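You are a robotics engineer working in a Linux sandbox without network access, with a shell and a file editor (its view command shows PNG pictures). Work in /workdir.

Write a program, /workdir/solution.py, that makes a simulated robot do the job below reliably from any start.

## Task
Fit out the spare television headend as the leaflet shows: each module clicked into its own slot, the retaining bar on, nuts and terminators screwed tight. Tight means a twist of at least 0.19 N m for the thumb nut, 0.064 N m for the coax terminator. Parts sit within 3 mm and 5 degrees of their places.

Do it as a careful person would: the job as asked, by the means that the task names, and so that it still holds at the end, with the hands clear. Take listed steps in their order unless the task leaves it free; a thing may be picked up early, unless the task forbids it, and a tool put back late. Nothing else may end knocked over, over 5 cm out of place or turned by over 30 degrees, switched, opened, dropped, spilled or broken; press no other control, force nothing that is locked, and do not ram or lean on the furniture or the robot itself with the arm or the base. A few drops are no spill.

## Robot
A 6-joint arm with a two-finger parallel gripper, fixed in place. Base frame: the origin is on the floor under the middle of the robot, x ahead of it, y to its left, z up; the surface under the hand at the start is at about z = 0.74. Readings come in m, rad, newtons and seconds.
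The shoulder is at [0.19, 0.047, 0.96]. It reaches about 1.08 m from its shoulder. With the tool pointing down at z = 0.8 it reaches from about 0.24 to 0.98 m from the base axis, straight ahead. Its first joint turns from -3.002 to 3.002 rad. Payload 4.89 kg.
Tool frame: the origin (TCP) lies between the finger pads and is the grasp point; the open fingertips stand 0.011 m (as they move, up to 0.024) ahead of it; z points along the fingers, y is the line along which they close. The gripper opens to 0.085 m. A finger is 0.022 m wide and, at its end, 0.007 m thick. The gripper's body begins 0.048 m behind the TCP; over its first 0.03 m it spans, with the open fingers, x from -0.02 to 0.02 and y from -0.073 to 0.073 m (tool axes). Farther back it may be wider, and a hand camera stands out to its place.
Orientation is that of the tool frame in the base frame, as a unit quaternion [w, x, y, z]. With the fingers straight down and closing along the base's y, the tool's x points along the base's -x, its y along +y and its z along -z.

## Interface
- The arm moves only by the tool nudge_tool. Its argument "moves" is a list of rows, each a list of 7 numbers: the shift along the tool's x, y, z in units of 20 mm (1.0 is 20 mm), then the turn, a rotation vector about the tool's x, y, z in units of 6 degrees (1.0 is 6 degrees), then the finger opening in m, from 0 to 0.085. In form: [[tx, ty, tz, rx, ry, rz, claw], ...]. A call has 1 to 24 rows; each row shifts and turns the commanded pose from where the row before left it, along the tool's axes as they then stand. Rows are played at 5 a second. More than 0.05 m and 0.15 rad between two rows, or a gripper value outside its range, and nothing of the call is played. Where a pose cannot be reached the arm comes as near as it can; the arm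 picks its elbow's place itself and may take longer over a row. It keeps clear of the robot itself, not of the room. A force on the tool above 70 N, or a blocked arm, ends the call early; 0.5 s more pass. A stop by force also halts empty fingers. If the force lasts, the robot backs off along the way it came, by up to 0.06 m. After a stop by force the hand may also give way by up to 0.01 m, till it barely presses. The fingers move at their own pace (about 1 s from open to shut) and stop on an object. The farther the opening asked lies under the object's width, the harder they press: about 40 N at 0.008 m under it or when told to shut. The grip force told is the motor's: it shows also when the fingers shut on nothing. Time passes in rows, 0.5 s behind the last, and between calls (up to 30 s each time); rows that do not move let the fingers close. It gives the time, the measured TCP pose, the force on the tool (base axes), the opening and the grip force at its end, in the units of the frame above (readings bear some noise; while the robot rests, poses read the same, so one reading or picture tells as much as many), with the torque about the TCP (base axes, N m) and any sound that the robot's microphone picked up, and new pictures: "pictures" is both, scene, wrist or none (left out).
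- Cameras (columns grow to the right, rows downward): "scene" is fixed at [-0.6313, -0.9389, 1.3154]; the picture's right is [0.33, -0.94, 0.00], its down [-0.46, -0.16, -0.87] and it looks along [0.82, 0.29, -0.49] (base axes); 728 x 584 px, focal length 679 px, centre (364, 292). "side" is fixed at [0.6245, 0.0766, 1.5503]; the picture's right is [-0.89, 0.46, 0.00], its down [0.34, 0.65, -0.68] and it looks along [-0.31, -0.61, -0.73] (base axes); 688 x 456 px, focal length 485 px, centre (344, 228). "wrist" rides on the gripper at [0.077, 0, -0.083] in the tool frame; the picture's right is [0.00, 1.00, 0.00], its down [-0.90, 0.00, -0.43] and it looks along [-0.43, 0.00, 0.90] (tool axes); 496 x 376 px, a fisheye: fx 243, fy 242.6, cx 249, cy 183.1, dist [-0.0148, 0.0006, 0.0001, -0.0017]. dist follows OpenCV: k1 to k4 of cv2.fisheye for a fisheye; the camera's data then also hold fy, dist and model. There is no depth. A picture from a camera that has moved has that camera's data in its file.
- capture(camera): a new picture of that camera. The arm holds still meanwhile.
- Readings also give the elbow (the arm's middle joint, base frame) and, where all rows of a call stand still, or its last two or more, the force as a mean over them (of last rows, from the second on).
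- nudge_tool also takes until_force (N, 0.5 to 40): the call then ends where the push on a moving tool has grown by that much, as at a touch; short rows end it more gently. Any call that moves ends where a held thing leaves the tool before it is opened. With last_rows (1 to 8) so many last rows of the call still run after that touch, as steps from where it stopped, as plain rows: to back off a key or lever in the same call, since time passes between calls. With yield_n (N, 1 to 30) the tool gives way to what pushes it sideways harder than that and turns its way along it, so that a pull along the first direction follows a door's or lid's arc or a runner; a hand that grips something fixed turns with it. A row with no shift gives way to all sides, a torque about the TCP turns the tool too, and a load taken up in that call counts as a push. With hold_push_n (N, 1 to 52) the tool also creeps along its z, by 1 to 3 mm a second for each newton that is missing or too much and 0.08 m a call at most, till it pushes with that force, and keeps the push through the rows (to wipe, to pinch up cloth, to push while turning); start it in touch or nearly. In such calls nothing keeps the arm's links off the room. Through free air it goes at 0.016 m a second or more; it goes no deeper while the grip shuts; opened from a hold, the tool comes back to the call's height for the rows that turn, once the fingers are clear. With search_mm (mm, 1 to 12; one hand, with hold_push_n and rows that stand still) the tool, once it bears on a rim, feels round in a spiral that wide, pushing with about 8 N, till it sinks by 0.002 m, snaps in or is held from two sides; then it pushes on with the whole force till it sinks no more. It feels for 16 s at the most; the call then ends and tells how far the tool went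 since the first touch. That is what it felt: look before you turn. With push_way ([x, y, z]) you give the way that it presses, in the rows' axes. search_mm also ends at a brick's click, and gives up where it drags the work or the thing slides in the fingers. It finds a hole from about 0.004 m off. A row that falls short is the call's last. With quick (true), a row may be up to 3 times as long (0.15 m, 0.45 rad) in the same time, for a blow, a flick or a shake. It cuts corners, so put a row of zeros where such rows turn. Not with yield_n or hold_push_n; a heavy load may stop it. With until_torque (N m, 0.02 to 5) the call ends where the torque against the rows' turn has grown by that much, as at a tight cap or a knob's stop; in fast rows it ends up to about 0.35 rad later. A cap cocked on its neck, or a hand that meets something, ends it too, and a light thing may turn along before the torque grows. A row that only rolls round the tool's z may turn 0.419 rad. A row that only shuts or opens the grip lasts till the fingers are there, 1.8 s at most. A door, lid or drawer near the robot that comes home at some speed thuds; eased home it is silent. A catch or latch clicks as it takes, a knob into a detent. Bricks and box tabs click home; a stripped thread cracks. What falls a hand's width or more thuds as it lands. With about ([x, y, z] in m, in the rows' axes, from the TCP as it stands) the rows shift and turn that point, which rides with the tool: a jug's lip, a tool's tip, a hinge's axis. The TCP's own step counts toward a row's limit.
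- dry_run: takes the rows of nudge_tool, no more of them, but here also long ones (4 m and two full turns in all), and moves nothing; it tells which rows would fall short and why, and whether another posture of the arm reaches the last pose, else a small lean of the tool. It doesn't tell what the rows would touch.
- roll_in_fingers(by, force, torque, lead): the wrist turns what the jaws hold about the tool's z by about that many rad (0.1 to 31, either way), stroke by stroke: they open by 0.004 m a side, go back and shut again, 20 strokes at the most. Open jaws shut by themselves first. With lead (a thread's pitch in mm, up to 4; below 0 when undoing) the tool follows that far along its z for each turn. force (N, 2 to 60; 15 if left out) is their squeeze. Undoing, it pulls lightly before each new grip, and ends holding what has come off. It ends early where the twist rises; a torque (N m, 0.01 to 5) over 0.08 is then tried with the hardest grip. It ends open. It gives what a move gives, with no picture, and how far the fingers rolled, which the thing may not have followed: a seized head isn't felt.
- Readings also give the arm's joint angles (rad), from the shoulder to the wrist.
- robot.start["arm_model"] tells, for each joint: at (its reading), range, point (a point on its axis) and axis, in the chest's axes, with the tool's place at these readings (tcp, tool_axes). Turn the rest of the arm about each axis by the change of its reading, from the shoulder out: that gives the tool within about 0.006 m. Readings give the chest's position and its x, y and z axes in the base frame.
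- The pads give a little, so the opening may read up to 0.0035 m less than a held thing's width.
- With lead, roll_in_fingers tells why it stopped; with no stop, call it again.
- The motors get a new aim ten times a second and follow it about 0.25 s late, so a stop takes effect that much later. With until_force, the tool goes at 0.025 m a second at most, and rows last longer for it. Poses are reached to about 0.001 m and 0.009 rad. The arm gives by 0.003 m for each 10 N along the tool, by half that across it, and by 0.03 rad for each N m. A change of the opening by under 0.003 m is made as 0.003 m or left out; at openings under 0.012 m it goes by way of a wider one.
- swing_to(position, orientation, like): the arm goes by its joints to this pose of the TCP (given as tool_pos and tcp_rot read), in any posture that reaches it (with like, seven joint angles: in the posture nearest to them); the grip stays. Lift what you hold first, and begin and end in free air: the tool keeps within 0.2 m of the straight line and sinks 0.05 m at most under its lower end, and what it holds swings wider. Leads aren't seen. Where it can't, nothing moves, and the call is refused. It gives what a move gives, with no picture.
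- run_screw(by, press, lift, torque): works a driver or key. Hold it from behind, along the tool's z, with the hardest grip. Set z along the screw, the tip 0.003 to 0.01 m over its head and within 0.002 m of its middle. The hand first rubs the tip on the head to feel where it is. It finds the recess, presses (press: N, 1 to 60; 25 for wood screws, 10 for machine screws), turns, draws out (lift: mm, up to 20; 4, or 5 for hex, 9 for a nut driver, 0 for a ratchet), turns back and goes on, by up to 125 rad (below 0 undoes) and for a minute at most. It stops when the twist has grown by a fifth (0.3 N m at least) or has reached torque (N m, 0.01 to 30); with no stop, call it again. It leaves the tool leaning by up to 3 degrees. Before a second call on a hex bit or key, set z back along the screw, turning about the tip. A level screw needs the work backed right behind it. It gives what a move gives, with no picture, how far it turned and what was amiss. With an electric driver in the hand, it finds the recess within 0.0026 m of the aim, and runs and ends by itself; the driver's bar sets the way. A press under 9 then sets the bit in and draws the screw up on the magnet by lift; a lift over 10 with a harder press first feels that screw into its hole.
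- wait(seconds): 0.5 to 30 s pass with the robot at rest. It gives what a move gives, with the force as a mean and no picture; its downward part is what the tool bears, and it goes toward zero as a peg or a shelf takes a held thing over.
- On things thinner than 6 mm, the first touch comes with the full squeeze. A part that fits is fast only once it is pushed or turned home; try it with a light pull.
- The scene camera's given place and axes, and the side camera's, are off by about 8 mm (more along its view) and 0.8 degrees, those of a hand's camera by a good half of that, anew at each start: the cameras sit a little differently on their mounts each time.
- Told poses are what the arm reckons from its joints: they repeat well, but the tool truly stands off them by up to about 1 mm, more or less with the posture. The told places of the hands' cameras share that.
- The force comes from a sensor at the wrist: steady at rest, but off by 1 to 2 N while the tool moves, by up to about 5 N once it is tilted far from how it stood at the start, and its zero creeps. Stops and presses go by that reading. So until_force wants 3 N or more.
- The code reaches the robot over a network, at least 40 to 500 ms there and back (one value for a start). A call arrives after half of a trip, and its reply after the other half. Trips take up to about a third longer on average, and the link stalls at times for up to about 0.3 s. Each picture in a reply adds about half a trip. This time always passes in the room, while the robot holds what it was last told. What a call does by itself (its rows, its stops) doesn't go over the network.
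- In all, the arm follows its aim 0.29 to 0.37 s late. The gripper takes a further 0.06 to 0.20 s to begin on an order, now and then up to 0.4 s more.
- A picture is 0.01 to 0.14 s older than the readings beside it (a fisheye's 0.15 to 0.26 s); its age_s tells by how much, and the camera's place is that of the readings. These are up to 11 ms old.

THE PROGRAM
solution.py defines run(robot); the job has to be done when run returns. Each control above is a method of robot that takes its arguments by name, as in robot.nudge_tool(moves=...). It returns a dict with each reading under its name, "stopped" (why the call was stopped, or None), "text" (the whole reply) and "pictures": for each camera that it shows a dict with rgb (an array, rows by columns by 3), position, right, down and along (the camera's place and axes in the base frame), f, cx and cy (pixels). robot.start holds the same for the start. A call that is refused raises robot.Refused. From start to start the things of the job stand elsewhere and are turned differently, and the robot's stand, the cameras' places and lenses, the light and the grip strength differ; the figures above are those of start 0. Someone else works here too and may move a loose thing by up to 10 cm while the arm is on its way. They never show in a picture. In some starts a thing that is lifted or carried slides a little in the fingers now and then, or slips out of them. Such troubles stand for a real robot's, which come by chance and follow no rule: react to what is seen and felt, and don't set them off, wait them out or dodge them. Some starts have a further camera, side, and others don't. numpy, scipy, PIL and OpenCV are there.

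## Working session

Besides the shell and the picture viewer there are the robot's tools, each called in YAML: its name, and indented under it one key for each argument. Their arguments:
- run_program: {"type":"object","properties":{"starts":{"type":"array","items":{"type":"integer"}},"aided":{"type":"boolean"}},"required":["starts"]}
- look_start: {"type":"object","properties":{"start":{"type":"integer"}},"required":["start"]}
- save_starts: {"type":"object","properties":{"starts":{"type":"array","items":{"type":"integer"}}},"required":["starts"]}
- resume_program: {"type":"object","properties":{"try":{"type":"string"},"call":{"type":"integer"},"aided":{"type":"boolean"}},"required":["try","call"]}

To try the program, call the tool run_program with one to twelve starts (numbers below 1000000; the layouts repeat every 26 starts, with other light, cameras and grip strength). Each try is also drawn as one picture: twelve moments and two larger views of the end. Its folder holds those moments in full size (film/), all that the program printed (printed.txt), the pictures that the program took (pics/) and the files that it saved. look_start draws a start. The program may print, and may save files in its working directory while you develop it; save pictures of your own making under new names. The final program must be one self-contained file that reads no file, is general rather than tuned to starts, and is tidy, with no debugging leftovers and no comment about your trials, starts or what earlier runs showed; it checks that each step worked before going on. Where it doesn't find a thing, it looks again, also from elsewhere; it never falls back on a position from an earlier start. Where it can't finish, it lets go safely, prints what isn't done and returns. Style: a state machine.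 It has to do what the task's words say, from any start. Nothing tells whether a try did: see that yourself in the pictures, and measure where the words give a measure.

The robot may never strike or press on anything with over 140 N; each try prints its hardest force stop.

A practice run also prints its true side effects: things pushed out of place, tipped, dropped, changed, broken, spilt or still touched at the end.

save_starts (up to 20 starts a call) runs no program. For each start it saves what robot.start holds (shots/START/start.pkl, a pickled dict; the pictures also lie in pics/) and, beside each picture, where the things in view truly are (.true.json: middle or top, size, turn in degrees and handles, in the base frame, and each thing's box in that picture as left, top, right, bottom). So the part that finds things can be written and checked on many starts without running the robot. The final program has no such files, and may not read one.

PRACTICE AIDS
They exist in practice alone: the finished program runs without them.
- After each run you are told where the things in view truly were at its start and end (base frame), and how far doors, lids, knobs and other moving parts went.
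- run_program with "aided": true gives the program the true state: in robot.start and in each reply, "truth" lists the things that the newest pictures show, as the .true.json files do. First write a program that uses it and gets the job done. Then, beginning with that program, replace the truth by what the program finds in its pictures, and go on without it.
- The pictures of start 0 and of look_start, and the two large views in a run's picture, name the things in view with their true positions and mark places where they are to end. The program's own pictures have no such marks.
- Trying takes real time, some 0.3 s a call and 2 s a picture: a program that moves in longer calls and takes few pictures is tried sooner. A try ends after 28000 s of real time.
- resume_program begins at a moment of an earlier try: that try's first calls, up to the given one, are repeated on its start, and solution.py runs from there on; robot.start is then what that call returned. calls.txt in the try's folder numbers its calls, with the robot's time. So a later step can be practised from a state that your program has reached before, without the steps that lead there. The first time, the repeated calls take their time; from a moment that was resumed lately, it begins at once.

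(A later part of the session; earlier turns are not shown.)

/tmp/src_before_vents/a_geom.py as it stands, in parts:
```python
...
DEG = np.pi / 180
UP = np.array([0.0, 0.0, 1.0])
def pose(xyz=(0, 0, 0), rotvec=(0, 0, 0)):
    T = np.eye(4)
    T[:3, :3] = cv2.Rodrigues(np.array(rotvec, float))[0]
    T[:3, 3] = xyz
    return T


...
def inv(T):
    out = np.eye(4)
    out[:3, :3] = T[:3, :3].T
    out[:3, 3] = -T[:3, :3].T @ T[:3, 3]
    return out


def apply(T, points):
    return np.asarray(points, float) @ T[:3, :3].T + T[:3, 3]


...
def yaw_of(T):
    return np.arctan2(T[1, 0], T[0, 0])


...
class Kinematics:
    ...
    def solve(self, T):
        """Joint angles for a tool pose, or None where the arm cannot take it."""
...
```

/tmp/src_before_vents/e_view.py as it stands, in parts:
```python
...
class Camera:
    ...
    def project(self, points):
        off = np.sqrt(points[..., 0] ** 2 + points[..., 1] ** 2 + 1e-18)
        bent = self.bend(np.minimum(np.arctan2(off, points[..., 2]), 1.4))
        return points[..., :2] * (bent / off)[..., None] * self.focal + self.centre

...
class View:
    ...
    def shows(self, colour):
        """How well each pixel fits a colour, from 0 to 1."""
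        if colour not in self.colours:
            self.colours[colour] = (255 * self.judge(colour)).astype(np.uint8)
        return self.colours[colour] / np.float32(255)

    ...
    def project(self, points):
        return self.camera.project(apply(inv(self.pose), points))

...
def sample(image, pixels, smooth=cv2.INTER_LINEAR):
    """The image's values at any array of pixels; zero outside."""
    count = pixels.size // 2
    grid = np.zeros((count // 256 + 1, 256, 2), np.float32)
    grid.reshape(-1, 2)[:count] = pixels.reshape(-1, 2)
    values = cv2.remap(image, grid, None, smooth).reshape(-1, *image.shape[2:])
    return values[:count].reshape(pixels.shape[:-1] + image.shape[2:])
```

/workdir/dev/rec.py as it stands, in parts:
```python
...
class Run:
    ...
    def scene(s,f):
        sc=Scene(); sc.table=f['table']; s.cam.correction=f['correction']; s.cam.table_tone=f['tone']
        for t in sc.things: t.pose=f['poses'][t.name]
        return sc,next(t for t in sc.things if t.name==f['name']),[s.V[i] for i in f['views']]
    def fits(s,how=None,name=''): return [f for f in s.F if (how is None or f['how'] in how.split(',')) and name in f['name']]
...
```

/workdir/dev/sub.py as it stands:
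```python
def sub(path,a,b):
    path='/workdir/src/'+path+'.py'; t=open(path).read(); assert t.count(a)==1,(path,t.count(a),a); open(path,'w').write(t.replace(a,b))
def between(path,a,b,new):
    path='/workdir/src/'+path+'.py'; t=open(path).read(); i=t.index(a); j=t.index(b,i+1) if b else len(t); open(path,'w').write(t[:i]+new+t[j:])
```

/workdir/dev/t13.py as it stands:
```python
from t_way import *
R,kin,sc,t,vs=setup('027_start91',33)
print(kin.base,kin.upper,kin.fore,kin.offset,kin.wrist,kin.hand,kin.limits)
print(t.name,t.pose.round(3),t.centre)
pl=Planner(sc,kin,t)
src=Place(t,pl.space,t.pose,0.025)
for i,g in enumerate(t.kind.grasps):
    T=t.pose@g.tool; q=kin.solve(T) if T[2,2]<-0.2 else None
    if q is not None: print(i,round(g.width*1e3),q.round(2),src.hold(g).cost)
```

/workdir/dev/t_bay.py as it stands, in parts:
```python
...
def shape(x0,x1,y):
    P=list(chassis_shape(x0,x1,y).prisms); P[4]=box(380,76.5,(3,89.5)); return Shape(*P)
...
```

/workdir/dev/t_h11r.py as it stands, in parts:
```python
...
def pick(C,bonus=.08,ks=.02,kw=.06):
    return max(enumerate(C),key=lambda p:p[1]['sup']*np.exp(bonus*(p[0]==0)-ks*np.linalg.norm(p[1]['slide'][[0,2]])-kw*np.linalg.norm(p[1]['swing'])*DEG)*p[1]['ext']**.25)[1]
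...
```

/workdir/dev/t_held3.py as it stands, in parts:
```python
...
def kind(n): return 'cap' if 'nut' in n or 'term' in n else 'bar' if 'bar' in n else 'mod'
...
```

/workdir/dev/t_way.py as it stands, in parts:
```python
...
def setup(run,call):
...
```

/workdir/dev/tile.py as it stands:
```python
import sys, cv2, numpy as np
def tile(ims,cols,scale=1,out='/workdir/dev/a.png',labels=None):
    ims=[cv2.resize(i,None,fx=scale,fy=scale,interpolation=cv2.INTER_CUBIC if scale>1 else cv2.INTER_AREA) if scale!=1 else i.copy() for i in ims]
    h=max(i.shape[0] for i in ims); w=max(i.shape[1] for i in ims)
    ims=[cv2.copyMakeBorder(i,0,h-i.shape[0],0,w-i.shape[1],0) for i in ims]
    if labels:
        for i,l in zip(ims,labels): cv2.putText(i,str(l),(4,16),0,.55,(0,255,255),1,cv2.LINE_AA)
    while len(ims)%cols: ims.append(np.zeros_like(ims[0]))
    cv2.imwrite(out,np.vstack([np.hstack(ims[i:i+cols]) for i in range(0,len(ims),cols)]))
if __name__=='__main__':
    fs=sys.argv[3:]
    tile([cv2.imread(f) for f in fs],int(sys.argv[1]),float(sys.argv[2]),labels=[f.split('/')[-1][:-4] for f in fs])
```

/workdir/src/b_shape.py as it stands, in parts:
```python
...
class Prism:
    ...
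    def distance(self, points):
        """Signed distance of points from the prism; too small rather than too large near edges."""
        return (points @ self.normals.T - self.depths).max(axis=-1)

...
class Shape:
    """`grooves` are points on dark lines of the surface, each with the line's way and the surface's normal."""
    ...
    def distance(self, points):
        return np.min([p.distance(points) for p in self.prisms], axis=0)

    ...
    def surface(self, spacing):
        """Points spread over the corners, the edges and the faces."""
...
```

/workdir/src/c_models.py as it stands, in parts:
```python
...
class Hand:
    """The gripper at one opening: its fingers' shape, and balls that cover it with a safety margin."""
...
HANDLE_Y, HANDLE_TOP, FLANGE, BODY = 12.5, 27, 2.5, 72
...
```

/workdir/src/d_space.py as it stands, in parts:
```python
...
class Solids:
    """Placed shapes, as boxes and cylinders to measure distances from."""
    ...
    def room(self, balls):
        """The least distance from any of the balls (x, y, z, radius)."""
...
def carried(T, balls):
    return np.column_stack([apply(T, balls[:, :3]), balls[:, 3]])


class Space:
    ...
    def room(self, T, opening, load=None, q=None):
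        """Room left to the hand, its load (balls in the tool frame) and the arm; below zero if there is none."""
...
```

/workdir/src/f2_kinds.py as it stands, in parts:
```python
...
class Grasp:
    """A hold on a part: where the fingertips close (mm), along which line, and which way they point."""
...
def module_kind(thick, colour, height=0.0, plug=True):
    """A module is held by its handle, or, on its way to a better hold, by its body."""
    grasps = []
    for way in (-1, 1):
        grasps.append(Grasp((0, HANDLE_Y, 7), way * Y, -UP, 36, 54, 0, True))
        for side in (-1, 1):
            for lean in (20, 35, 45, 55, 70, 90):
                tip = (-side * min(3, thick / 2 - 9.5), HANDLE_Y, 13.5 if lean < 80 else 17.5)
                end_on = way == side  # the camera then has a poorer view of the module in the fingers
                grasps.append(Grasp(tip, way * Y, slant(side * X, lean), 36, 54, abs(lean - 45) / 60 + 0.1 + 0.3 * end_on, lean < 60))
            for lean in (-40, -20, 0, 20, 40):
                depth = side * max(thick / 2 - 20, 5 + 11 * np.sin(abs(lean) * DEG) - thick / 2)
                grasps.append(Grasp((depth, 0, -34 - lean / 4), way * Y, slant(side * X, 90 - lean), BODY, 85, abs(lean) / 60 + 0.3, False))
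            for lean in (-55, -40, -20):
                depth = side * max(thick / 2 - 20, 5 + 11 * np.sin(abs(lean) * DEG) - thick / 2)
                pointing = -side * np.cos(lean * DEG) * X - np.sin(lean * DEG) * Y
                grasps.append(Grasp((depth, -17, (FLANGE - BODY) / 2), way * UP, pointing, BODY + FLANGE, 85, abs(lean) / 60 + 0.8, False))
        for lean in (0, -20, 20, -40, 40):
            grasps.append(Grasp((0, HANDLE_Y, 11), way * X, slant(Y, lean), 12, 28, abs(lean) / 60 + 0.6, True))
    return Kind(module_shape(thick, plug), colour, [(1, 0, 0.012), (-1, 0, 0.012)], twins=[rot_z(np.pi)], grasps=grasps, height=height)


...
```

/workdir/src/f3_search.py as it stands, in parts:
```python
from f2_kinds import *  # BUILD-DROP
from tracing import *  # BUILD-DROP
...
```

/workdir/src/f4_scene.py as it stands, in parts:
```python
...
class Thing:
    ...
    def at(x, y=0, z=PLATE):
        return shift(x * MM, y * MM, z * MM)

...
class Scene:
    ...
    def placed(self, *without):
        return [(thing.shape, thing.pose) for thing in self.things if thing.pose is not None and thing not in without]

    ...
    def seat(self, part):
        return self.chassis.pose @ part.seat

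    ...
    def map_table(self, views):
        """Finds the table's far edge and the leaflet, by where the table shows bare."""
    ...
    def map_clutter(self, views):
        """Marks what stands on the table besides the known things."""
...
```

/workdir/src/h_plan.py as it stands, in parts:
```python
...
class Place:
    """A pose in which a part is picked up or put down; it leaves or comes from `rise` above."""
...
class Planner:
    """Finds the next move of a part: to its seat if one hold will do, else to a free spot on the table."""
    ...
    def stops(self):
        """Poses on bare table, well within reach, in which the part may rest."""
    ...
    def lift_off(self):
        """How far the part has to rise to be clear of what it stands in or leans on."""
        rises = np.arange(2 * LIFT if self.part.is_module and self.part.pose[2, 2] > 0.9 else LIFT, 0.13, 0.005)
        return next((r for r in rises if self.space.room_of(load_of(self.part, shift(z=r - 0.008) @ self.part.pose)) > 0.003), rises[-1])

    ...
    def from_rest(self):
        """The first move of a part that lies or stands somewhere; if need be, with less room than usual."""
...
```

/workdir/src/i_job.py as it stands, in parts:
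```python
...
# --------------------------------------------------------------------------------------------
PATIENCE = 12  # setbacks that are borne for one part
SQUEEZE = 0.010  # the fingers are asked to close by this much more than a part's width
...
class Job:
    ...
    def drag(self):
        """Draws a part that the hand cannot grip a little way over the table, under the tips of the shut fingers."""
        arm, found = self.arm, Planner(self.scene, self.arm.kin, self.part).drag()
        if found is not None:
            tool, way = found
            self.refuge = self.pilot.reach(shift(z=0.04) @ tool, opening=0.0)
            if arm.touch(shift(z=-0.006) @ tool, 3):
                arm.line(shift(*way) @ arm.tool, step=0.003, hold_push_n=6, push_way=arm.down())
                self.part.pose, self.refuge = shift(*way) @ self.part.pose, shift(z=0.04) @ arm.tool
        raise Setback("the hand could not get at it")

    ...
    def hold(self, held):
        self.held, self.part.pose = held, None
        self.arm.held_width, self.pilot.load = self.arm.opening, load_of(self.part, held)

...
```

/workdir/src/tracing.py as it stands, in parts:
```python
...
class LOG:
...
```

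```bash
cd /workdir/dev; python - <<'EOF'
from sub import *
sub('f2_kinds',"""            for lean in (-55, -40, -20):
                depth = side * max(thick / 2 - 20, 5 + 11 * np.sin(abs(lean) * DEG) - thick / 2)
                pointing = -side * np.cos(lean * DEG) * X - np.sin(lean * DEG) * Y
                grasps.append(Grasp((depth, -17, (FLANGE - BODY) / 2), way * UP, pointing, BODY + FLANGE, 85, abs(lean) / 60 + 0.8, False))
""","""            for lean in (-55, -40, -20, 20, 30, 40, 55):
                depth = side * max(thick / 2 - 20, 5 + 11 * np.sin(abs(lean) * DEG) - thick / 2)
                tip = (depth, -17 - 0.3 * max(lean, 0), (FLANGE - BODY) / 2)  # beside the handle
                pointing = -side * np.cos(lean * DEG) * X - np.sin(lean * DEG) * Y
                grasps.append(Grasp(tip, way * UP, pointing, BODY + FLANGE, 85, abs(lean) / 60 + 0.8 + 0.2 * (lean > 0), False))
""")
EOF
cat >> t13.py <<'EOF'
LOG.on='print'
t0=time.time(); mv=pl.from_rest(); print(time.time()-t0, mv and (mv.target[:3,3].round(3),mv.to_seat))
# clearance of the open and closed hand from the part itself
for th in (22,34,44):
    k=module_kind(th,'light'); out=[]
    hp=Shape(*k.shape.prisms[2:])
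    for g in k.grasps:
        if abs(g.width-0.0745)<1e-4 and len(out)<7:
            pts=apply(g.tool,Hand.at(g.width).shape.surface(0.002)); out.append(round(hp.distance(pts).min()*1e3,1))
    print(th,out)
EOF
OMP_NUM_THREADS=1 python t13.py; cat ../src/tracing.py | head -50
```

```text
[0.06 0.   0.96] 0.42495671380926914 0.3920557865960482 0.13405969 0.10007745000000001 0.24198525999999998 [[-2.967  2.967]
 [-1.658  1.955]
 [ 0.035  2.862]
 [-1.152  4.765]
 [-2.967  2.967]
 [-3.054  3.054]]
power module [[ 0.012  0.12  -0.993  0.035]
 [-0.001  0.993  0.12  -0.974]
 [ 1.    -0.     0.012  0.764]
 [ 0.     0.     0.     1.   ]] [ 0.061 -0.98   0.764]
33 74 [-1.7   1.44  0.24  2.03  1.58 -0.01] 0.5010433576384503
34 74 [-1.7   1.31  0.6   2.43  1.58 -0.01] 0.0579174815401948
35 74 [-1.7   1.29  0.76  2.74  1.58 -0.01] 0.5652997734574302
36 74 [-1.7   1.34  0.84  3.14  1.57 -0.01] inf
12.754755735397339 None
22 [np.float64(5.6), np.float64(3.0), np.float64(1.1), np.float64(2.2), np.float64(2.7), np.float64(3.1), np.float64(2.1)]
34 [np.float64(5.1), np.float64(3.0), np.float64(1.1), np.float64(2.2), np.float64(1.7), np.float64(1.2), np.float64(-3.4)]
44 [np.float64(5.1), np.float64(3.0), np.float64(1.1), np.float64(3.5), np.float64(3.7), np.float64(3.2), np.float64(1.6)]
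"""development only: logs calls, pictures and fits"""
import pickle, numpy as np, time, cv2
from a_geom import *
np.set_printoptions(suppress=True,linewidth=200,precision=4)
class LOG:
    f=None; p=None; views=0; calls=0; on=True; truth=None; t0=time.time()
def note(*a):
    if LOG.on=='print': print(*a); return
    if not LOG.on: return
    if LOG.f is None: LOG.f=open('notes.txt','w')
    print(*a,file=LOG.f,flush=True)
def dump(**k):
    if LOG.on is not True: return
    if LOG.p is None: LOG.p=open('log.pkl','wb')
    pickle.dump(k,LOG.p); LOG.p.flush()
KNOWN={'stopped','text','time','tool_pos','tcp_rot','contact_force','moment','opening','grip_force','joint angles','elbow','chest position','chest axes','pictures','truth','mean force','arm_model'}
def trace_call(arm,n,opt):
    l=arm.reply; LOG.calls+=1
    d=(arm.tool[:3,3]-arm.aim[:3,3])*1e3; r=rotvec_of(arm.tool@inv(arm.aim))*1e3
    ex={k.replace('the tool went since the first touch','went'):v for k,v in l.items() if k not in KNOWN and not k.startswith(('joints allow','stopped in'))}
    o={k:v for k,v in opt.items() if k not in('pictures','push_way')}
    J=lambda a:str(a.tolist()).replace(' ','')
    note(f"   c{LOG.calls} t{l['time']} n{n} p{J((arm.tool[:3,3]*1e3).round(1))} d{J(d.round(1))} r{J(r.round(0).astype(int))} F{J(arm.force.round(1))} o{l['opening']}",o or '',(l['stopped'] or '')[:130],ex or '')
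def trace_state(job,state):
    note(f"> {state.__name__} {job.part.name if job.part else ''} t{job.arm.reply['time']:.0f} w{time.time()-LOG.t0:.0f}")
def trace_trouble(e):
    if type(e).__name__ not in ('Setback','Dropped'):
        import traceback; print('BUG',traceback.format_exc()[-700:]); note('!! BUG',traceback.format_exc())
def trace_view(arm,view,pic):
    view.id=LOG.views; LOG.views+=1; LOG.truth=arm.reply.get('truth') or LOG.truth
    dump(kind='view',id=view.id,pic={k:(cv2.imencode('.png',v)[1] if k=='rgb' else v) for k,v in pic.items()},tool=arm.tool,opening=arm.opening,call=LOG.calls,truth=LOG.truth,t=arm.reply['time'])
    note(f'   view {view.id}')
TRUE={'card':'channel card','nut':'thumb nut','terminator':'coax terminator','chassis':'headend chassis'}
def trace_fit(how,thing,fit,views,scene,expected=None):
    msg=''
    if fit.pose is not None:
        c=apply(fit.pose,thing.shape.centre)
        if scene.chassis.pose is not None: msg+=f' at{(apply(inv(scene.chassis.pose),c)*1e3).round().astype(int).tolist()} tilt{np.arccos(np.clip(fit.pose[2,2],-1,1))/DEG:.0f}'.replace(', ',',')
        if expected is not None:
            D=inv(views[0].tool)@fit.pose@inv(expected)@views[0].tool; msg+=f' slid{(D[:3,3]*1e3).round(1).tolist()}{(rotvec_of(D)/DEG).round(1).tolist()}'.replace(', ',',')
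        elif thing.pose is not None: msg+=f' moved {thing.kind.differ(fit.pose,thing.pose)*1e3:.1f}'
        n=TRUE.get(thing.name.split()[-1],thing.name); ts=[np.array(t['centre'])-c for t in LOG.truth or [] if t['name']==n]
        if ts: msg+=f' TRUE{(min(ts,key=np.linalg.norm)*1e3).round(1).tolist()}'.replace(', ',',')
    note(f'  {how} {thing.name} {fit.merit:.2f}{msg} cpu{time.process_time():.0f}')
    dump(kind='fit',how=how,name=thing.name,merit=fit.merit,pose=fit.pose,expected=expected,views=[v.id for v in views],poses={t.name:t.pose for t in scene.things},table=scene.table,correction=views[0].camera.correction if views else None,tone=views[0].camera.table_tone if views else None,call=LOG.calls)
```

```bash
cd /workdir/dev; python - <<'EOF'
from sub import *
sub('f2_kinds',"(-55, -40, -20, 20, 30, 40, 55)","(-55, -40, -20, 20, 30, 40)")
EOF
cat > t13.py <<'EOF'
from t_way import *
R,kin,sc,t,vs=setup('027_start91',33)
pl=Planner(sc,kin,t); LOG.on='print'
print('lift',pl.lift_off())
src=Place(t,pl.space,t.pose,pl.lift_off())
print('stops',len(pl.stops),[s.pose[:2,3].round(2).tolist() for s in pl.stops[::24]])
print('seat',[(i,round(pl.seat.hold(g).cost,2)) for i,g in enumerate(t.kind.grasps) if g.final and pl.seat.hold(g).cost<9])
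print('stop picks',np.round([pl.pick(s,0)[0] for s in pl.stops],1))
for i,g in enumerate(t.kind.grasps):
    if src.hold(g).cost<9: print(i,g.cost,src.hold(g).cost,pl.onward(g,1)[0],pl.onward(g,2)[0],np.isfinite([s.hold(g).cost for s in pl.stops]).sum())
EOF
OMP_NUM_THREADS=1 python t13.py
```

```text
lift 0.025
stops 48 [[0.61, -0.08], [0.0, -0.55]]
seat []
stop picks [inf inf inf inf inf inf inf inf inf inf inf inf inf inf inf inf inf inf inf inf inf inf inf inf inf inf inf inf inf inf inf inf inf inf inf inf inf inf inf inf inf inf inf inf inf inf inf inf]
32 1.3333333333333333 0.5010433576384503 inf inf 17
33 1.5 0.0579174815401948 inf inf 17
34 1.6666666666666667 0.5652997734574302 inf inf 16
```

```bash
cd /workdir/dev; cat > t13.py <<'EOF'
from t_way import *
R,kin,sc,t,vs=setup('027_start91',33)
pl=Planner(sc,kin,t); LOG.on='print'
C=sc.chassis.pose; print(C[:3,3],yaw_of(C)/DEG,sc.table)
for x in sc.things:
    if x.pose is not None: print(x.name,(apply(inv(C),x.centre)*1e3).round(),np.round(yaw_of(inv(C)@x.pose)/DEG))
print(len(sc.clutter),[(apply(inv(C),apply(T,s.centre))*1e3).round().tolist()+((s.high-s.low)*1e3).round().tolist() for s,T in sc.clutter])
g=t.kind.grasps[0]; T=pl.seat.pose@g.tool
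print(kin.solve(T))
for s,P in sc.placed(t)+sc.limits+sc.clutter:
    r=Solids([(s,P)]).room(carried(T,Hand.at(g.gape).balls))
    if r<0.02: print((apply(inv(C),apply(P,s.centre))*1e3).round(),(s.high-s.low).round(3),r)
EOF
OMP_NUM_THREADS=1 python t13.py; sed -n 75,200p ../src/f4_scene.py
```

```text
[ 0.333 -0.616  0.741] -135.05296721847458 0.7407958246222587
chassis [ 0.  0. 59.] -0.0
card stand [-369.  -43.   17.] -168.0
module stand [297.  70.  18.] -180.0
leaflet [-20.  44. 131.] 0.0
power module [449.  65.  23.] 129.0
orange card [-358.   13.   59.] 12.0
blue card [-289.  -85.   58.] 12.0
white card [-403.    3.   59.] 12.0
green card [-424. -114.   58.] 12.0
purple card [-313.   23.   59.] 13.0
yellow card [-379. -104.   59.] 12.0
blank filler [-117.  149.   12.] -89.0
fan module [ 379. -102.   18.] 21.0
retaining bar [   2. -150.    7.] 10.0
left thumb nut [251. -53.   8.] 34.0
front terminator [310. 179.   7.] -105.0
rear terminator [130. 202.   7.] -106.0
3 [[482.0, 415.0, 65.0, 75.0, 80.0, 130.0], [-533.0, 300.0, 65.0, 165.0, 100.0, 130.0], [-127.0, 340.0, 65.0, 434.0, 204.0, 130.0]]
[-1.158  0.512  1.639  2.151  1.571 -1.943]
[-20.  44. 131.] [0.42  0.19  0.263] -0.0029320860310386634
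    def placed(self, *without):
        return [(thing.shape, thing.pose) for thing in self.things if thing.pose is not None and thing not in without]

    def space(self, kinematics, *without):
        clutter = [(shape, T) for shape, T in self.clutter
                   if all(part.pose is None or np.linalg.norm((part.centre - T[:3, 3])[:2]) > part.shape.radius + 0.03 for part in self.parts)]
        return Space(kinematics, self.table, self.placed(*without) + self.limits + clutter)

    def seat(self, part):
        return self.chassis.pose @ part.seat

    def put_chassis(self, T):
        self.chassis.pose = T
        for part in self.parts:
            if part.done:
                part.pose = self.seat(part)

    # ---- finding things ----

    def sighting(self, thing, view):
        """Yellow counts as alike to brass, and the leaflet, with its pictures of the parts, as alike to everything."""
        others = [other for other in self.things if other is not thing and other.pose is not None]
        colours = thing.kind.colour, thing.kind.colour.replace("brass", "yellow")
        alike = [(other.shape, other.pose) for other in others if other.kind.colour in colours or other is self.easel]
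        return Sighting(view, thing.kind.colour, self.placed(thing), alike)

    def views_of(self, thing, point, views, count=5):
        """The views that show the surroundings of a point best."""
        points = point + 0.5 * (thing.shape.bounds - thing.shape.centre) * (1, 1, 0)
        shown = [np.mean(view.sees(points) & (sight(view.eye, points, self.placed(thing), 0) > 0.95)) for view in views]
        worth = [share / (0.2 + np.linalg.norm(view.eye - point)) for share, view in zip(shown, views)]
        return [views[i] for i in np.argsort(worth)[::-1][:count] if shown[i] > 0.2]

    def sunk(self, thing, T, *without):
        """How deep a thing would reach into the table or into others."""
        points = apply(T, thing.kind.facets[0])
        room = Solids(self.placed(thing, *without) + [(PEDESTAL, np.eye(4))]).room(np.column_stack([points, 0 * points[:, 0]]))
        return -min(room, points[:, 2].min() - self.table)

    def refine(self, thing, poses, sightings, spread=(4, 4, 0.4, 0.3, 0.3, 4), loyalty=0.0):
        """Fits the edges, from the likeliest of the poses and of their twins, which have to be better by `loyalty`."""
        if not sightings:
            return Fit(0.0, poses[0])
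        kind, views, given = thing.kind, [s.view for s in sightings], len(poses)
        poses = np.array([*poses, *[kind.flipped(T, turn) for T in poses for turn in kind.twins if loyalty < 1]])
        handicap = loyalty * (np.arange(len(poses)) >= given)
        scores = rating(kind, sightings, poses) * (1 - 2 * handicap)
        fits = []
        for i in kind.unlike(poses, scores, 3, 0.1 * kind.girth):
            if scores[i] >= 0.8 * scores.max():
                T, support = fit_edges(thing.shape, poses[i], views, self.placed(thing), spread, reaches=(5, 3, 2, 1.5, 1.2))
                if thing.seat is not None and self.sunk(thing, T, *(self.holders if T[2, 2] > 0.7 else ())) > 4.5 * MM:
                    support /= 2
                fits.append(Fit(np.sqrt(support * likeness(kind, sightings, [T])[0]) - handicap[i], T))
        return best_fit(*fits)

    def patches(self, kind, sightings, floor, tossed, count):
        """The likeliest patches of a kind's colour over a floor grid; for a `tossed` thing also on top of others."""
        heights = np.arange(0.008, 0.18, 0.012) if tossed else np.unique([round(apply(T, kind.shape.centre)[2], 3) for T in kind.found_as])
        on_table = np.all(floor[..., :2] @ self.rim[:, :2].T + self.rim[:, 2] < 0.04 - kind.girth / 2, axis=-1)
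        return itertools.islice(patches_of_colour(kind, list(sightings), floor, heights, on_table), count)

    def likely_spots(self, part, views):
        """Places that deserve a closer look for a lost part."""
        sightings, spots = [self.sighting(part, view) for view in views], []
        for tossed in (False, True):
            for cloud, odds in self.patches(part.kind, sightings, self.floor, tossed, 5):
                if all(np.linalg.norm((odds @ cloud - spot)[:2]) > 0.1 for spot in spots):
                    spots.append(odds @ cloud)
                    yield spots[-1]

    def find(self, thing, views, floor, tossed=False):
        """The best fit of a thing to the patches of its colour."""
        kind, rng, centre = thing.kind, self.rng, thing.shape.centre
        sightings = {view: self.sighting(thing, view) for view in views}
        best = Fit(0.0, None)
        for cloud, odds in self.patches(kind, sightings.values(), floor, tossed, 4):
            near = [sightings[view] for view in self.views_of(thing, odds @ cloud, views)]
            if len(near) < 2:
                continue
            count = 110 * int(kind.shape.radius / kind.girth + 3)
            centres = rng.choice(cloud, count, p=odds) + rng.normal(size=(count, 3)) * CELL / 2
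            rests = np.array(kind.found_as)[rng.integers(len(kind.found_as), size=count)]
            seeds = nudged(rests, centre, centres * (1, 1, 0) + self.table * UP, rng.uniform(-np.pi, np.pi, (count, 1)) * UP)
            poses = climb(kind, near, seeds, SLIDING, rng)
            best = best_fit(best, self.refine(thing, poses, near))
            if best.merit < SURE and thing.seat is not None:
                turns = rng.normal(size=(count, 3)) * rng.random((count, 1)) ** 2
                tumbled = nudged(seeds, centre, centres - seeds[:, :3] @ np.r_[centre, 1], turns)
                propped = leaning(thing.shape, rng.choice(poses, 2 * count), self.table, rng)
                fit = self.refine(thing, climb(kind, near, np.vstack([poses, tumbled, propped]), TUMBLING, rng), near, (4, 4, 4, 5, 5, 5))
                best = best_fit(best, Fit(fit.merit - 0.04, fit.pose))
            if best.merit > (FAIR if thing.seat is None else 0.65):
                break
        trace_fit("find", thing, best, views, self)  # BUILD-DROP
        return best

    def seek(self, thing, views, floor, least=FAIR, tossed=False):
        """Tells whether the thing was found, and notes its pose if so."""
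        fit = self.find(thing, views, floor, tossed)
        if fit.merit > least:
            thing.pose = fit.pose
        return fit.merit > least

    def seek_near(self, part, views, spot):
        """The same for a part that was lost over a spot: it may have fallen into its seat."""
        if np.linalg.norm((self.seat(part)[:2, 3] - spot[:2])) < 0.04:
            seats = [shift(z=rise) @ self.seat(part) for rise in (0.002, 0.007)]
            fit = self.refine(part, seats, [self.sighting(part, view) for view in views], (1, 1, 3, 1, 1, 1))
            trace_fit("at seat", part, fit, views, self)  # BUILD-DROP
            if fit.merit > 0.6:
                part.pose = fit.pose
                return True
        return self.seek(part, views, grid(shift(*spot), 0.25, 0.25), tossed=True)

    def refresh(self, spot, views, without):
        """Measures again the loose things around a spot, or all of them."""
        for thing in [self.card_stand, self.module_stand, *self.parts]:
            if thing is not without and thing.pose is not None and not thing.done:
                near = self.views_of(thing, thing.centre, views, 3)
                if len(near) > 1 and (spot is None or np.linalg.norm((thing.centre - spot)[:2]) < 0.12 + thing.shape.radius):
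                    self.follow(thing, near)

    def is_placed(self, part):
        """Tells whether a part stands in its slot, on the studs or on its thread, home or not."""
        seat = self.seat(part)
```

```bash
cd /workdir; sed -n 200,381p src/f4_scene.py; grep -n "leaflet" runs/027_start91/notes.txt | head
```

```text
        seat = self.seat(part)
        rise = np.clip((part.centre - apply(seat, part.shape.centre))[2], 0, part.proud)
        return part.kind.differ(shift(z=-rise) @ part.pose, seat) < 4.5 * MM

    def follow(self, thing, views):
        """Measures a thing where it was, or else seeks it near by. Tells whether it was found."""
        sightings = [self.sighting(thing, view) for view in views]
        if thing in self.holders:  # a pocket's edge may have been taken for the outer one
            fit = self.refine(thing, [thing.pose @ shift(x, y) for x, y in itertools.product((0, -0.012, 0.012), repeat=2)], sightings)
        else:
            fit = self.refine(thing, [thing.pose], sightings, (4, 4, 1.5, 2, 2, 4), 0.06 * thing.is_module)
        trace_fit("follow", thing, fit, views, self)  # BUILD-DROP
        if fit.merit < SURE:
            reach = 0.12 + thing.shape.radius
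            other = self.find(thing, views, grid(shift(*thing.centre[:2], self.table), reach, reach), tossed=thing.setbacks > 0)
            fit = best_fit(fit, Fit(other.merit - 0.03, other.pose))
        if fit.merit > FAIR:
            thing.pose = fit.pose
        return fit.merit > FAIR

    def in_stand(self, part):
        return part.name.endswith("card") and not part.done and part.pose is not None and part.pose[2, 2] > 0.9 and not self.is_placed(part)

    def find_cards(self, views):
        """Tells the cards in the stand's pockets apart by the colour of their tops. They all face one way."""
        cards = [part for part in self.parts if part.name.endswith("card") and part.pose is None]
        pockets = [self.card_stand.pose @ shift(x * MM, y * MM, IN_POCKET * MM) for x, y in POCKETS]
        top = np.array([(0, y, FLANGE) for y in (-40, -30, -20, 37)] + [(0, y, HANDLE_TOP) for y in (-3, 0, 3)]) * MM
        for card in cards:
            shares = glow([Sighting(view, card.kind.colour) for view in views], np.array([apply(T, top) for T in pockets])).mean(axis=1)
            card.pose = pockets[shares.argmax()] if shares.max() > 0.3 else None
        sightings = {card: [self.sighting(card, view) for view in views] for card in cards if card.pose is not None}
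        ways = [[self.refine(card, [card.pose @ rot_z(turn)], sightings[card], loyalty=1) for card in sightings] for turn in (0, np.pi)]
        note("  ways", [[round(float(fit.merit), 2) for fit in fits] for fits in ways])  # BUILD-DROP
        for card, fit in zip(sightings, max(ways, key=lambda fits: sum(fit.merit for fit in fits))):
            trace_fit("pocket", card, fit, views, self)  # BUILD-DROP
            card.pose = fit.pose if fit.merit > 0.45 else None
        self.follow(self.card_stand, views)

    def square_up(self, views, mount_spread=None):
        """Fits the chassis by the rim of its red, and tells its ends apart: the plate is closed at the end of the ports."""
        level = shift(*self.chassis.pose[:2, 3], self.table) @ rot_z(yaw_of(self.chassis.pose))
        T, _ = fit_edges(self.chassis.shape, level, views, [], (20, 20, 0.01, 0.01, 0.01, 5), reaches=(25, 16, 10, 6, 4),
                         mount_spread=mount_spread, edges=red_rim)
        plate = np.array([(x, y, PLATE) for x in (115, 122, 129) for y in (-20, 0, 20)]) * MM
        sightings = [Sighting(view, "red") for view in views]
        self.put_chassis(max(T, T @ rot_z(np.pi), key=lambda T: glow(sightings, apply(T, plate)).mean()))

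    def calibrate(self, views, height_spread):
        """Fits the chassis, the table's height and the camera's seat on the hand together. Tells whether that worked."""
        chassis = self.chassis
        level = shift(z=self.table - chassis.pose[2, 3]) @ chassis.pose
        T, support = fit_edges(chassis.shape, level, views, [], (10, 10, height_spread, 0.01, 0.01, 3),
                               reaches=(5, 4, 3, 3, 2, 2, 1.5, 1.2), mount_spread=(4, 4, 4, 1, 1, 1))
        trace_fit("calibrate", chassis, Fit(support, T), views, self)  # BUILD-DROP
        if support > 0.66:
            self.put_chassis(T)
            self.table = T[2, 3]
        else:
            views[0].camera.correction = np.eye(4)
        return support > 0.66

    def sight_chassis(self, view, load):
        """The chassis's pose as one close view shows it, past the placed shapes of the load; None if it is not there."""
        chassis, others = self.chassis, self.placed(self.chassis) + load
        if len(outline_in(view, chassis.shape, chassis.pose, others)[0]) < 60:
            return chassis.pose
        T, support = fit_edges(chassis.shape, chassis.pose, [view], others, (1, 1, 0.1, 0.01, 0.01, 0.3), reaches=(4, 3, 2, 1.5, 1.2))
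        trace_fit("sight", chassis, Fit(support, T), [view], self)  # BUILD-DROP
        return T if support > 0.55 and chassis.kind.differ(T, chassis.pose) < 3 * MM else None

    def polish(self, part, views):
        """Fits a part's pose once more; one that rests may only slide and turn on its support."""
        level = part.kind.settled(part.pose, self.table)
        T, spread = (part.pose, (2, 2, 1, 1, 1, 2)) if level is None else (level, (2, 2, 0.02, 0.02, 0.02, 2))
        part.pose = fit_edges(part.shape, T, views, self.placed(part), spread, reaches=(2.5, 2, 1.5, 1.2))[0]
        trace_fit("polish" if level is None else "level", part, Fit(1, part.pose), views, self)  # BUILD-DROP

    def confirm(self, part, view):
        """Tells whether one view shows the part where it is thought to be, or else hides that place."""
        if len(outline_in(view, part.shape, part.pose, self.placed(part))[0]) < 15:
            return True
        T, support = fit_edges(part.shape, part.pose, [view], self.placed(part), (2, 2, 0.5, 0.5, 0.5, 2), reaches=(5, 3, 2, 1.5))
        fit = Fit(np.sqrt(support * likeness(part.kind, [self.sighting(part, view)], [T])[0]), T)
        trace_fit("confirm", part, fit, [view], self)  # BUILD-DROP
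        return fit.merit > 0.45 and part.kind.differ(T, part.pose) < 6 * MM

    def hole_contrast(self, part, T, views):
        """How much darker than its rim a hole at the origin of T looks, from -z; None if no view shows it."""
        angles = np.arange(12) * 30 * DEG
        ring = np.column_stack([np.cos(angles), np.sin(angles), 0 * angles])
        hole, rim = apply(T, MM * ring), apply(T, ring * 5.8 * MM)
        contrasts = []
        for view in views:
            if -T[:3, 2] @ unit(view.eye - T[:3, 3]) > 0.45 and view.sees(rim).all() and sight(view.eye, hole, self.placed(part), 0).min() > 0.98:
                bright = np.log(sample(view.picture, view.project(np.array([rim, hole]))) + 6.0).mean(axis=-1)
                contrasts.append(np.median(bright[0]) - np.median(bright[1]))
        return np.mean(contrasts) if contrasts else None

    def align(self, bar, views):
        """Shifts the bar along itself until its holes lie on the dark spots of the pictures."""
        top = bar.pose @ rot_x(np.pi * (bar.pose[2, 2] > 0)) @ shift(z=-BAR_HEIGHT / 2 * MM)
        slides = np.arange(-14, 14.1, 0.5) * MM
        dark = np.sum([[max((self.hole_contrast(bar, top @ shift(slide + end * np.ptp(STUDS) / 2 * MM), views) or 0) - HOLE, 0)
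                        for slide in slides] for end in (-1, 1)], axis=0)
        note(f"  holes {dark.max():.2f} {np.average(slides, weights=dark + 1e-9) * 1e3:.1f}")  # BUILD-DROP
        if dark.any():
            bar.pose = bar.pose @ shift(np.average(slides, weights=dark * (abs(slides - slides[dark.argmax()]) < 5 * MM)))

    def orient(self, cap, views):
        """Tells the open end of a nut or terminator by its dark hole. Tells whether either end was seen."""
        flipped = cap.kind.flipped(cap.pose, cap.kind.twins[0])
        here, there = self.hole_contrast(cap, cap.pose, views), self.hole_contrast(cap, flipped, views)
        note(f"  hole {here} {there}")  # BUILD-DROP
        if (HOLE if here is None else here) < (HOLE if there is None else there):
            cap.pose = flipped
        return here is not None or there is not None

    def in_fingers(self, part, view, expected):
        """The pose of a held part in the tool's frame, measured in one view; it may have slid and swung between the pads."""
        kind, pads = part.kind, view.tool @ shift(z=finger_reach(view.opening) - 0.01)
        start = inv(pads) @ view.tool @ expected
        swings = [0] + [way * angle for angle in (3, 6, 9, 12, 16, 20, 25, 30, 35, 40, 46, 52, 60, 70) for way in (-1, 1)]
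        slips = np.array(list(itertools.product(swings, (0, -3, 3, -6, 6, -9, 9), (0, -3, 3, 6, 9))))
        seeds = np.array([pads @ pose((x * MM, 0, z * MM), (0, swing * DEG, 0)) @ start for swing, x, z in slips])
        odds = 1 - 0.003 * np.abs(slips[:, 0]) - 0.008 * np.hypot(slips[:, 1], slips[:, 2])
        scores = odds * rating(kind, [Sighting(view, kind.colour)], seeds)
        fits = []
        for i in [0, *kind.unlike(seeds, scores, 10, 4 * MM)]:
            T, support = fit_edges(part.shape, seeds[i], [view], [], (2, 1, 2, 0.3, 2, 0.3), view.tool, reaches=(5, 3, 2, 1.5))
            slide, swing = gap(inv(pads) @ T @ inv(start), np.eye(4))
            odds = np.exp((0.4 if kind.round else 0.08) * (i == 0) - 20 * slide - 0.06 * swing)
            extent = len(np.unique(outline_in(view, part.shape, T, [])[1] // 8, axis=0))
            fits.append((support * odds * extent ** 0.25, Fit(support, T)))
        fit = max(fits, key=lambda pair: pair[0])[1]
        trace_fit("held", part, fit, [view], self, expected=view.tool @ expected)  # BUILD-DROP
        return inv(view.tool) @ fit.pose if fit.merit > 0.35 else expected

    # ---- the table top ----

    def map_table(self, views):
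        """Finds the table's far edge and the leaflet, by where the table shows bare."""
        plane = self.chassis.pose
        self.floor = grid(plane, 0.85, 0.6)
        shown = [sample(view.shows("table") * view.open, view.project(self.floor)) for view in views]
        bare = cv2.morphologyEx(np.uint8(np.max(shown, axis=0) > 0.6), cv2.MORPH_OPEN, np.ones((3, 3), np.uint8))
        _, labels, sizes, _ = cv2.connectedComponentsWithStats(bare)
        top = np.argwhere(labels == 1 + sizes[1:, cv2.CC_STAT_AREA].argmax())[:, ::-1].astype(np.int32)
        self.top = cv2.fillConvexPoly(np.zeros_like(bare), cv2.convexHull(top), 1) > 0
        self.rim = ConvexHull(self.floor[self.top][:, :2]).equations
        far = apply(inv(plane), self.floor[self.top])[:, 1].max() / MM
        self.limits = [(Shape(box(4000, (far, far + 900), (0, 1500))), plane), (Shape(box(3000, 3000, (0, 125))), plane)]

        half = self.easel.shape.high[0]
        inner = [(x, y, 0) for x in np.linspace(-1, 1, 15) * (half - 0.008) for y in (0.008, 0.03, 0.08)]
        outer = [(x, y, 0) for x in np.linspace(-half, half, 15) for y in (-0.008, -0.03)]
        outer += [(side * (half + x), y, 0) for side in (-1, 1) for x in (0.008, 0.03) for y in (0.01, 0.04, 0.07)]
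        blurred = cv2.GaussianBlur(np.float32(bare), (0, 0), 1)
        best = Fit(0.0, None)
        for turn in np.arange(-60, 61, 2) * DEG:
            kernel = np.zeros((121, 121), np.float32)
            for points, sign in ((inner, -1), (outer, 1)):
                x, y, _ = np.round(apply(rot_z(turn), points) / CELL).astype(int).T + 60
                kernel[y, x] = sign / len(points)
            match = cv2.filter2D(blurred, -1, kernel, borderType=cv2.BORDER_CONSTANT) * self.top
            peak = np.unravel_index(match.argmax(), match.shape)
            best = best_fit(best, Fit(match[peak], shift(*self.floor[peak]) @ rot_z(yaw_of(plane) + turn)))
        trace_fit("footprint", self.easel, best, views, self)  # BUILD-DROP
        if best.merit > FAIR:
            self.easel.pose = fit_edges(self.easel.shape, best.pose, views, self.placed(self.easel), (4, 4, 0.4, 0.1, 0.1, 1))[0]

    def map_clutter(self, views):
        """Marks what stands on the table besides the known things."""
        sightings = [Sighting(view, "table", self.placed()) for view in views]
        seen, bare = np.sum([s.at(apply(s.back, self.floor + 2 * MM * UP)) for s in sightings], axis=0)
        clutter = cv2.morphologyEx(np.uint8((seen > 0.5) & (bare < 0.3) & self.top), cv2.MORPH_OPEN, np.ones((5, 5), np.uint8))
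        self.bare = CELL * cv2.distanceTransform(np.uint8(self.top & (clutter == 0)), cv2.DIST_L2, 3)
        self.limits, self.clutter = self.limits[:1], []
        for outline in cv2.findContours(clutter, cv2.RETR_EXTERNAL, cv2.CHAIN_APPROX_SIMPLE)[0]:
            middle, size, angle = cv2.minAreaRect(self.floor[outline[:, 0, 1], outline[:, 0, 0], :2].astype(np.float32))
            if min(size) > 0.035:
                self.clutter.append((Shape(box(size[0] / MM + 10, size[1] / MM + 10, (0, 130))), shift(*middle, self.table) @ rot_z(angle * DEG)))
28:  footprint leaflet 0.89 at[-15,45,131] tilt0 cpu15
```

```bash
cd /workdir; for r in runs/02[1357]*; do echo -n "$(basename $r) "; grep -m1 " leaflet " $r/notes.txt | sed 's/cpu.*//' | tr -d '\n'; echo; done | cut -c1-90 | paste - - 
```

```text
021_start101   footprint leaflet 0.94 at[-42,369,131] tilt0 	021_start89   footprint leaflet 0.94 at[-140,308,131] tilt0 
021_start90   footprint leaflet 0.97 at[35,395,131] tilt0 	021_start91   footprint leaflet 0.93 at[-125,344,131] tilt0 
021_start92   footprint leaflet 0.92 at[123,339,131] tilt0 	021_start93   footprint leaflet 0.93 at[53,370,131] tilt0 
021_start94   footprint leaflet 0.95 at[-25,390,131] tilt0 TRUE[-7.8,0.8,2.1] 	021_start95   footprint leaflet 0.97 at[-85,375,131] tilt0 
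021_start96   footprint leaflet 0.97 at[60,350,131] tilt0 	021_start97   footprint leaflet 0.96 at[-80,320,131] tilt0 
021_start98   footprint leaflet 0.93 at[-20,360,131] tilt0 	021_start99   footprint leaflet 0.97 at[-20,300,131] tilt0 
023_start102   footprint leaflet 0.95 at[45,290,131] tilt0 	023_start103   footprint leaflet 0.94 at[-70,355,131] tilt0 
023_start104   footprint leaflet 0.95 at[25,365,131] tilt0 	023_start105   footprint leaflet 0.92 at[2,375,131] tilt0 
023_start106   footprint leaflet 0.96 at[105,390,131] tilt0 	023_start107   footprint leaflet 0.93 at[62,374,131] tilt0 
023_start108   footprint leaflet 0.97 at[-95,330,131] tilt0 	023_start109   footprint leaflet 0.94 at[7,375,131] tilt0 
023_start110   footprint leaflet 0.93 at[-15,374,131] tilt0 	023_start111   footprint leaflet 0.92 at[80,354,131] tilt0 
023_start112   footprint leaflet 0.95 at[120,380,131] tilt0 	023_start113   footprint leaflet 0.97 at[95,355,131] tilt0 
025_start114   footprint leaflet 0.97 at[75,355,131] tilt0 	025_start115   footprint leaflet 0.94 at[-139,304,131] tilt0 
025_start116   footprint leaflet 0.97 at[35,395,131] tilt0 	025_start117   footprint leaflet 0.93 at[-127,345,131] tilt0 
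025_start118   footprint leaflet 0.92 at[123,339,131] tilt0 	025_start119   footprint leaflet 0.94 at[53,370,131] tilt0 
025_start120   footprint leaflet 0.95 at[-20,390,131] tilt0 	025_start121   footprint leaflet 0.97 at[-85,375,131] tilt0 
025_start122   footprint leaflet 0.97 at[60,350,131] tilt0 	025_start123   footprint leaflet 0.95 at[-80,325,131] tilt0 
025_start124   footprint leaflet 0.93 at[-20,360,131] tilt0 	025_start132   footprint leaflet 0.96 at[105,395,131] tilt0 
027_start117   footprint leaflet 0.93 at[-125,344,131] tilt0 	027_start125   footprint leaflet 0.96 at[-20,300,131] tilt0 
027_start126   footprint leaflet 0.97 at[95,395,131] tilt0 	027_start127   footprint leaflet 0.94 at[-42,369,131] tilt0 
027_start128   footprint leaflet 0.95 at[45,290,131] tilt0 	027_start129   footprint leaflet 0.96 at[-75,360,131] tilt0 
027_start130   footprint leaflet 0.96 at[25,370,131] tilt0 	027_start131   footprint leaflet 0.94 at[-3,375,131] tilt0 
027_start133   footprint leaflet 0.93 at[62,374,131] tilt0 	027_start134   footprint leaflet 0.96 at[-95,330,131] tilt0 
027_start145   footprint leaflet 0.94 at[53,365,131] tilt0 	027_start91   footprint leaflet 0.89 at[-15,45,131] tilt0 
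```

```bash
cd /workdir/dev; cat > t_bare.py <<'EOF'
from rec import *
out=[]
for run in sys.argv[1:]:
    R=Run(run); f=R.fits('footprint')[0]; sc,t,vs=R.scene(f); sc.easel.pose=None
    sc.map_table(vs)
    shown=[sample(view.shows("table") * view.open, view.project(sc.floor)) for view in vs]
    im=np.uint8(np.max(shown,axis=0)*255); im=cv2.cvtColor(im,cv2.COLOR_GRAY2BGR); im[~sc.top,2]=128
    out.append(cv2.resize(im[::-1],None,fx=2,fy=2))
    print(im.shape)
cv2.imwrite('a.png',np.hstack(out))
EOF
OMP_NUM_THREADS=1 python t_bare.py 027_start91 027_start117
```

```text
  footprint leaflet 0.89 at[-15,45,131] tilt0 cpu2
(240, 340, 3)
  footprint leaflet 0.93 at[-125,344,131] tilt0 cpu4
(240, 340, 3)
```

View /workdir/dev/a.png

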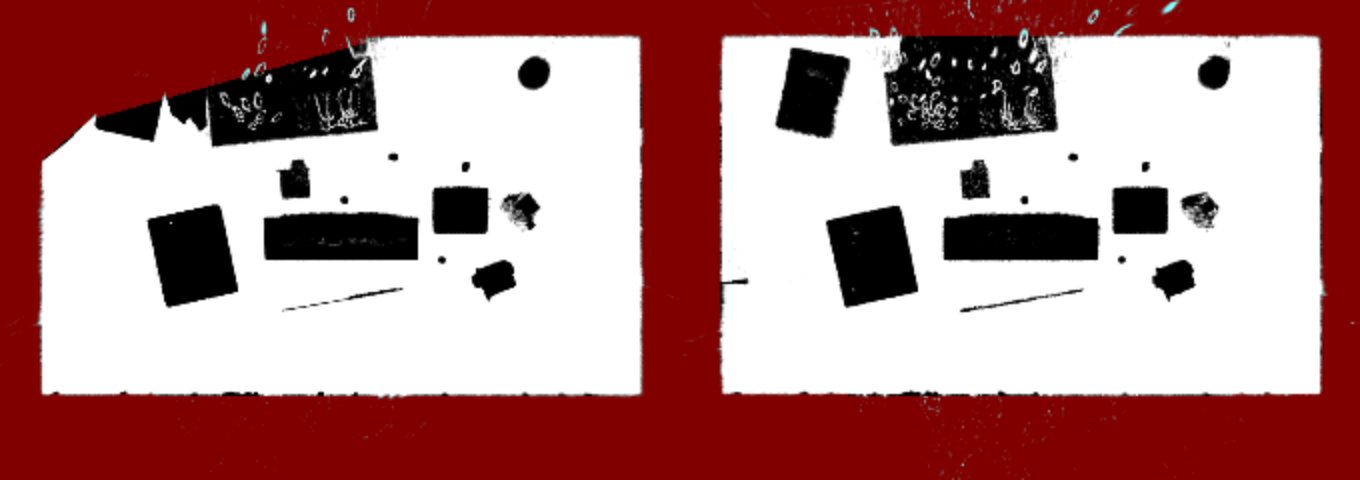

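```bash
cd /workdir/dev; python - <<'EOF'
from sub import *
sub('f4_scene',"""        blurred = cv2.GaussianBlur(np.float32(bare), (0, 0), 1)
""","""        blurred = cv2.GaussianBlur(np.float32(bare), (0, 0), 1)
        free = self.top & (abs(apply(inv(plane), self.floor)[..., 1]) > 0.12)  # the chassis leaves much the same mark
""")
sub('f4_scene',"borderType=cv2.BORDER_CONSTANT) * self.top","borderType=cv2.BORDER_CONSTANT) * free")
EOF
OMP_NUM_THREADS=1 python t_bare.py 027_start91 027_start117 023_start102 027_start125
cat > t13.py <<'EOF'
from t_way import *
R,kin,sc,t,vs=setup('027_start91',33)
f0=R.fits('footprint')[0]; sc.easel.pose=None; sc.map_table([R.V[i] for i in f0['views']]); sc.map_clutter([R.V[i] for i in range(22)])
pl=Planner(sc,kin,t); LOG.on='print'
t0=time.time(); mv=pl.from_rest(); print(time.time()-t0, mv and (mv.target[:3,3].round(3),mv.to_seat))
EOF
OMP_NUM_THREADS=1 python t13.py
```

```text
  footprint leaflet 0.89 at[-125,344,131] tilt0 cpu3
(240, 340, 3)
  footprint leaflet 0.93 at[-125,344,131] tilt0 cpu5
(240, 340, 3)
  footprint leaflet 0.95 at[45,290,131] tilt0 cpu8
(240, 340, 3)
  footprint leaflet 0.96 at[-20,300,131] tilt0 cpu11
(240, 340, 3)
  plan cost 2.08 stops 1 grasp 33 w74 lift 0.025
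2.1538336277008057 (array([ 0.649, -0.11 ,  0.764]), False)
```

```bash
cd /workdir/dev; cat build.py; python - <<'EOF'
from sub import *
sub('i_job',"PATIENCE = 12","PATIENCE = 18")
sub('i_job',"step=0.003, hold_push_n=6, push_way","step=0.003, hold_push_n=12, push_way")
EOF
echo '{"91":["power"],"117":["power"],"143":["power"],"13":["power"],"39":["power","DRAG"],"65":["fan","DRAG"],"66":["filler","DRAG"]}' > cfg.json; cd ..; python dev/build.py dev
```

```text
"""build.py dev|final: writes /workdir/solution.py"""
import sys,re,json
ORDER='a_geom b_shape c_models d_space e_view f1_edges f2_kinds f3_search f4_scene h_plan g_arm i_job'.split()
dev=sys.argv[1]=='dev'
out=[open('/workdir/src/head.txt').read().rstrip('\n')+'\n']
for name in ORDER:
    lines=open(f'/workdir/src/{name}.py').read().split('\n')
    lines=[l for l in lines if not (l.endswith('# BUILD-DROP') and (not dev or l.startswith('from ')))]
    text='\n'.join(lines).strip('\n')+'\n'
    out.append(text if name=='a_geom' else '\n\n'+text)
    if dev and name=='a_geom':
        out.append('\n\n'+open('/workdir/src/tracing.py').read().replace('from a_geom import *\n',''))
text=''.join(out)
if dev:
    text+='''

import os
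CFG=%r
def run(robot):
    only = CFG.get(os.getcwd().split('start')[-1])
    class Partial(Job):
        def choose(self):
            if not any(not p.done and any(w in p.name for w in only) for p in self.scene.parts): return self.finish
            parts = self.scene.parts
            self.scene.parts = [p for p in parts if any(w in p.name for w in only)]
            state = Job.choose(self)
            self.scene.parts = parts
            return state
        def plan(self):
            if 'DRAG' in only and not hasattr(self.part, 'dragged'):
                self.part.dragged = True
                return self.drag
            return Job.plan(self)
    (Partial if only else Job)(robot).run()
'''%json.load(open('/workdir/dev/cfg.json'))
open('/workdir/solution.py','w').write(text)
compile(text,'solution.py','exec'); print(len(text.split('\n')),'lines')
2368 lines
```

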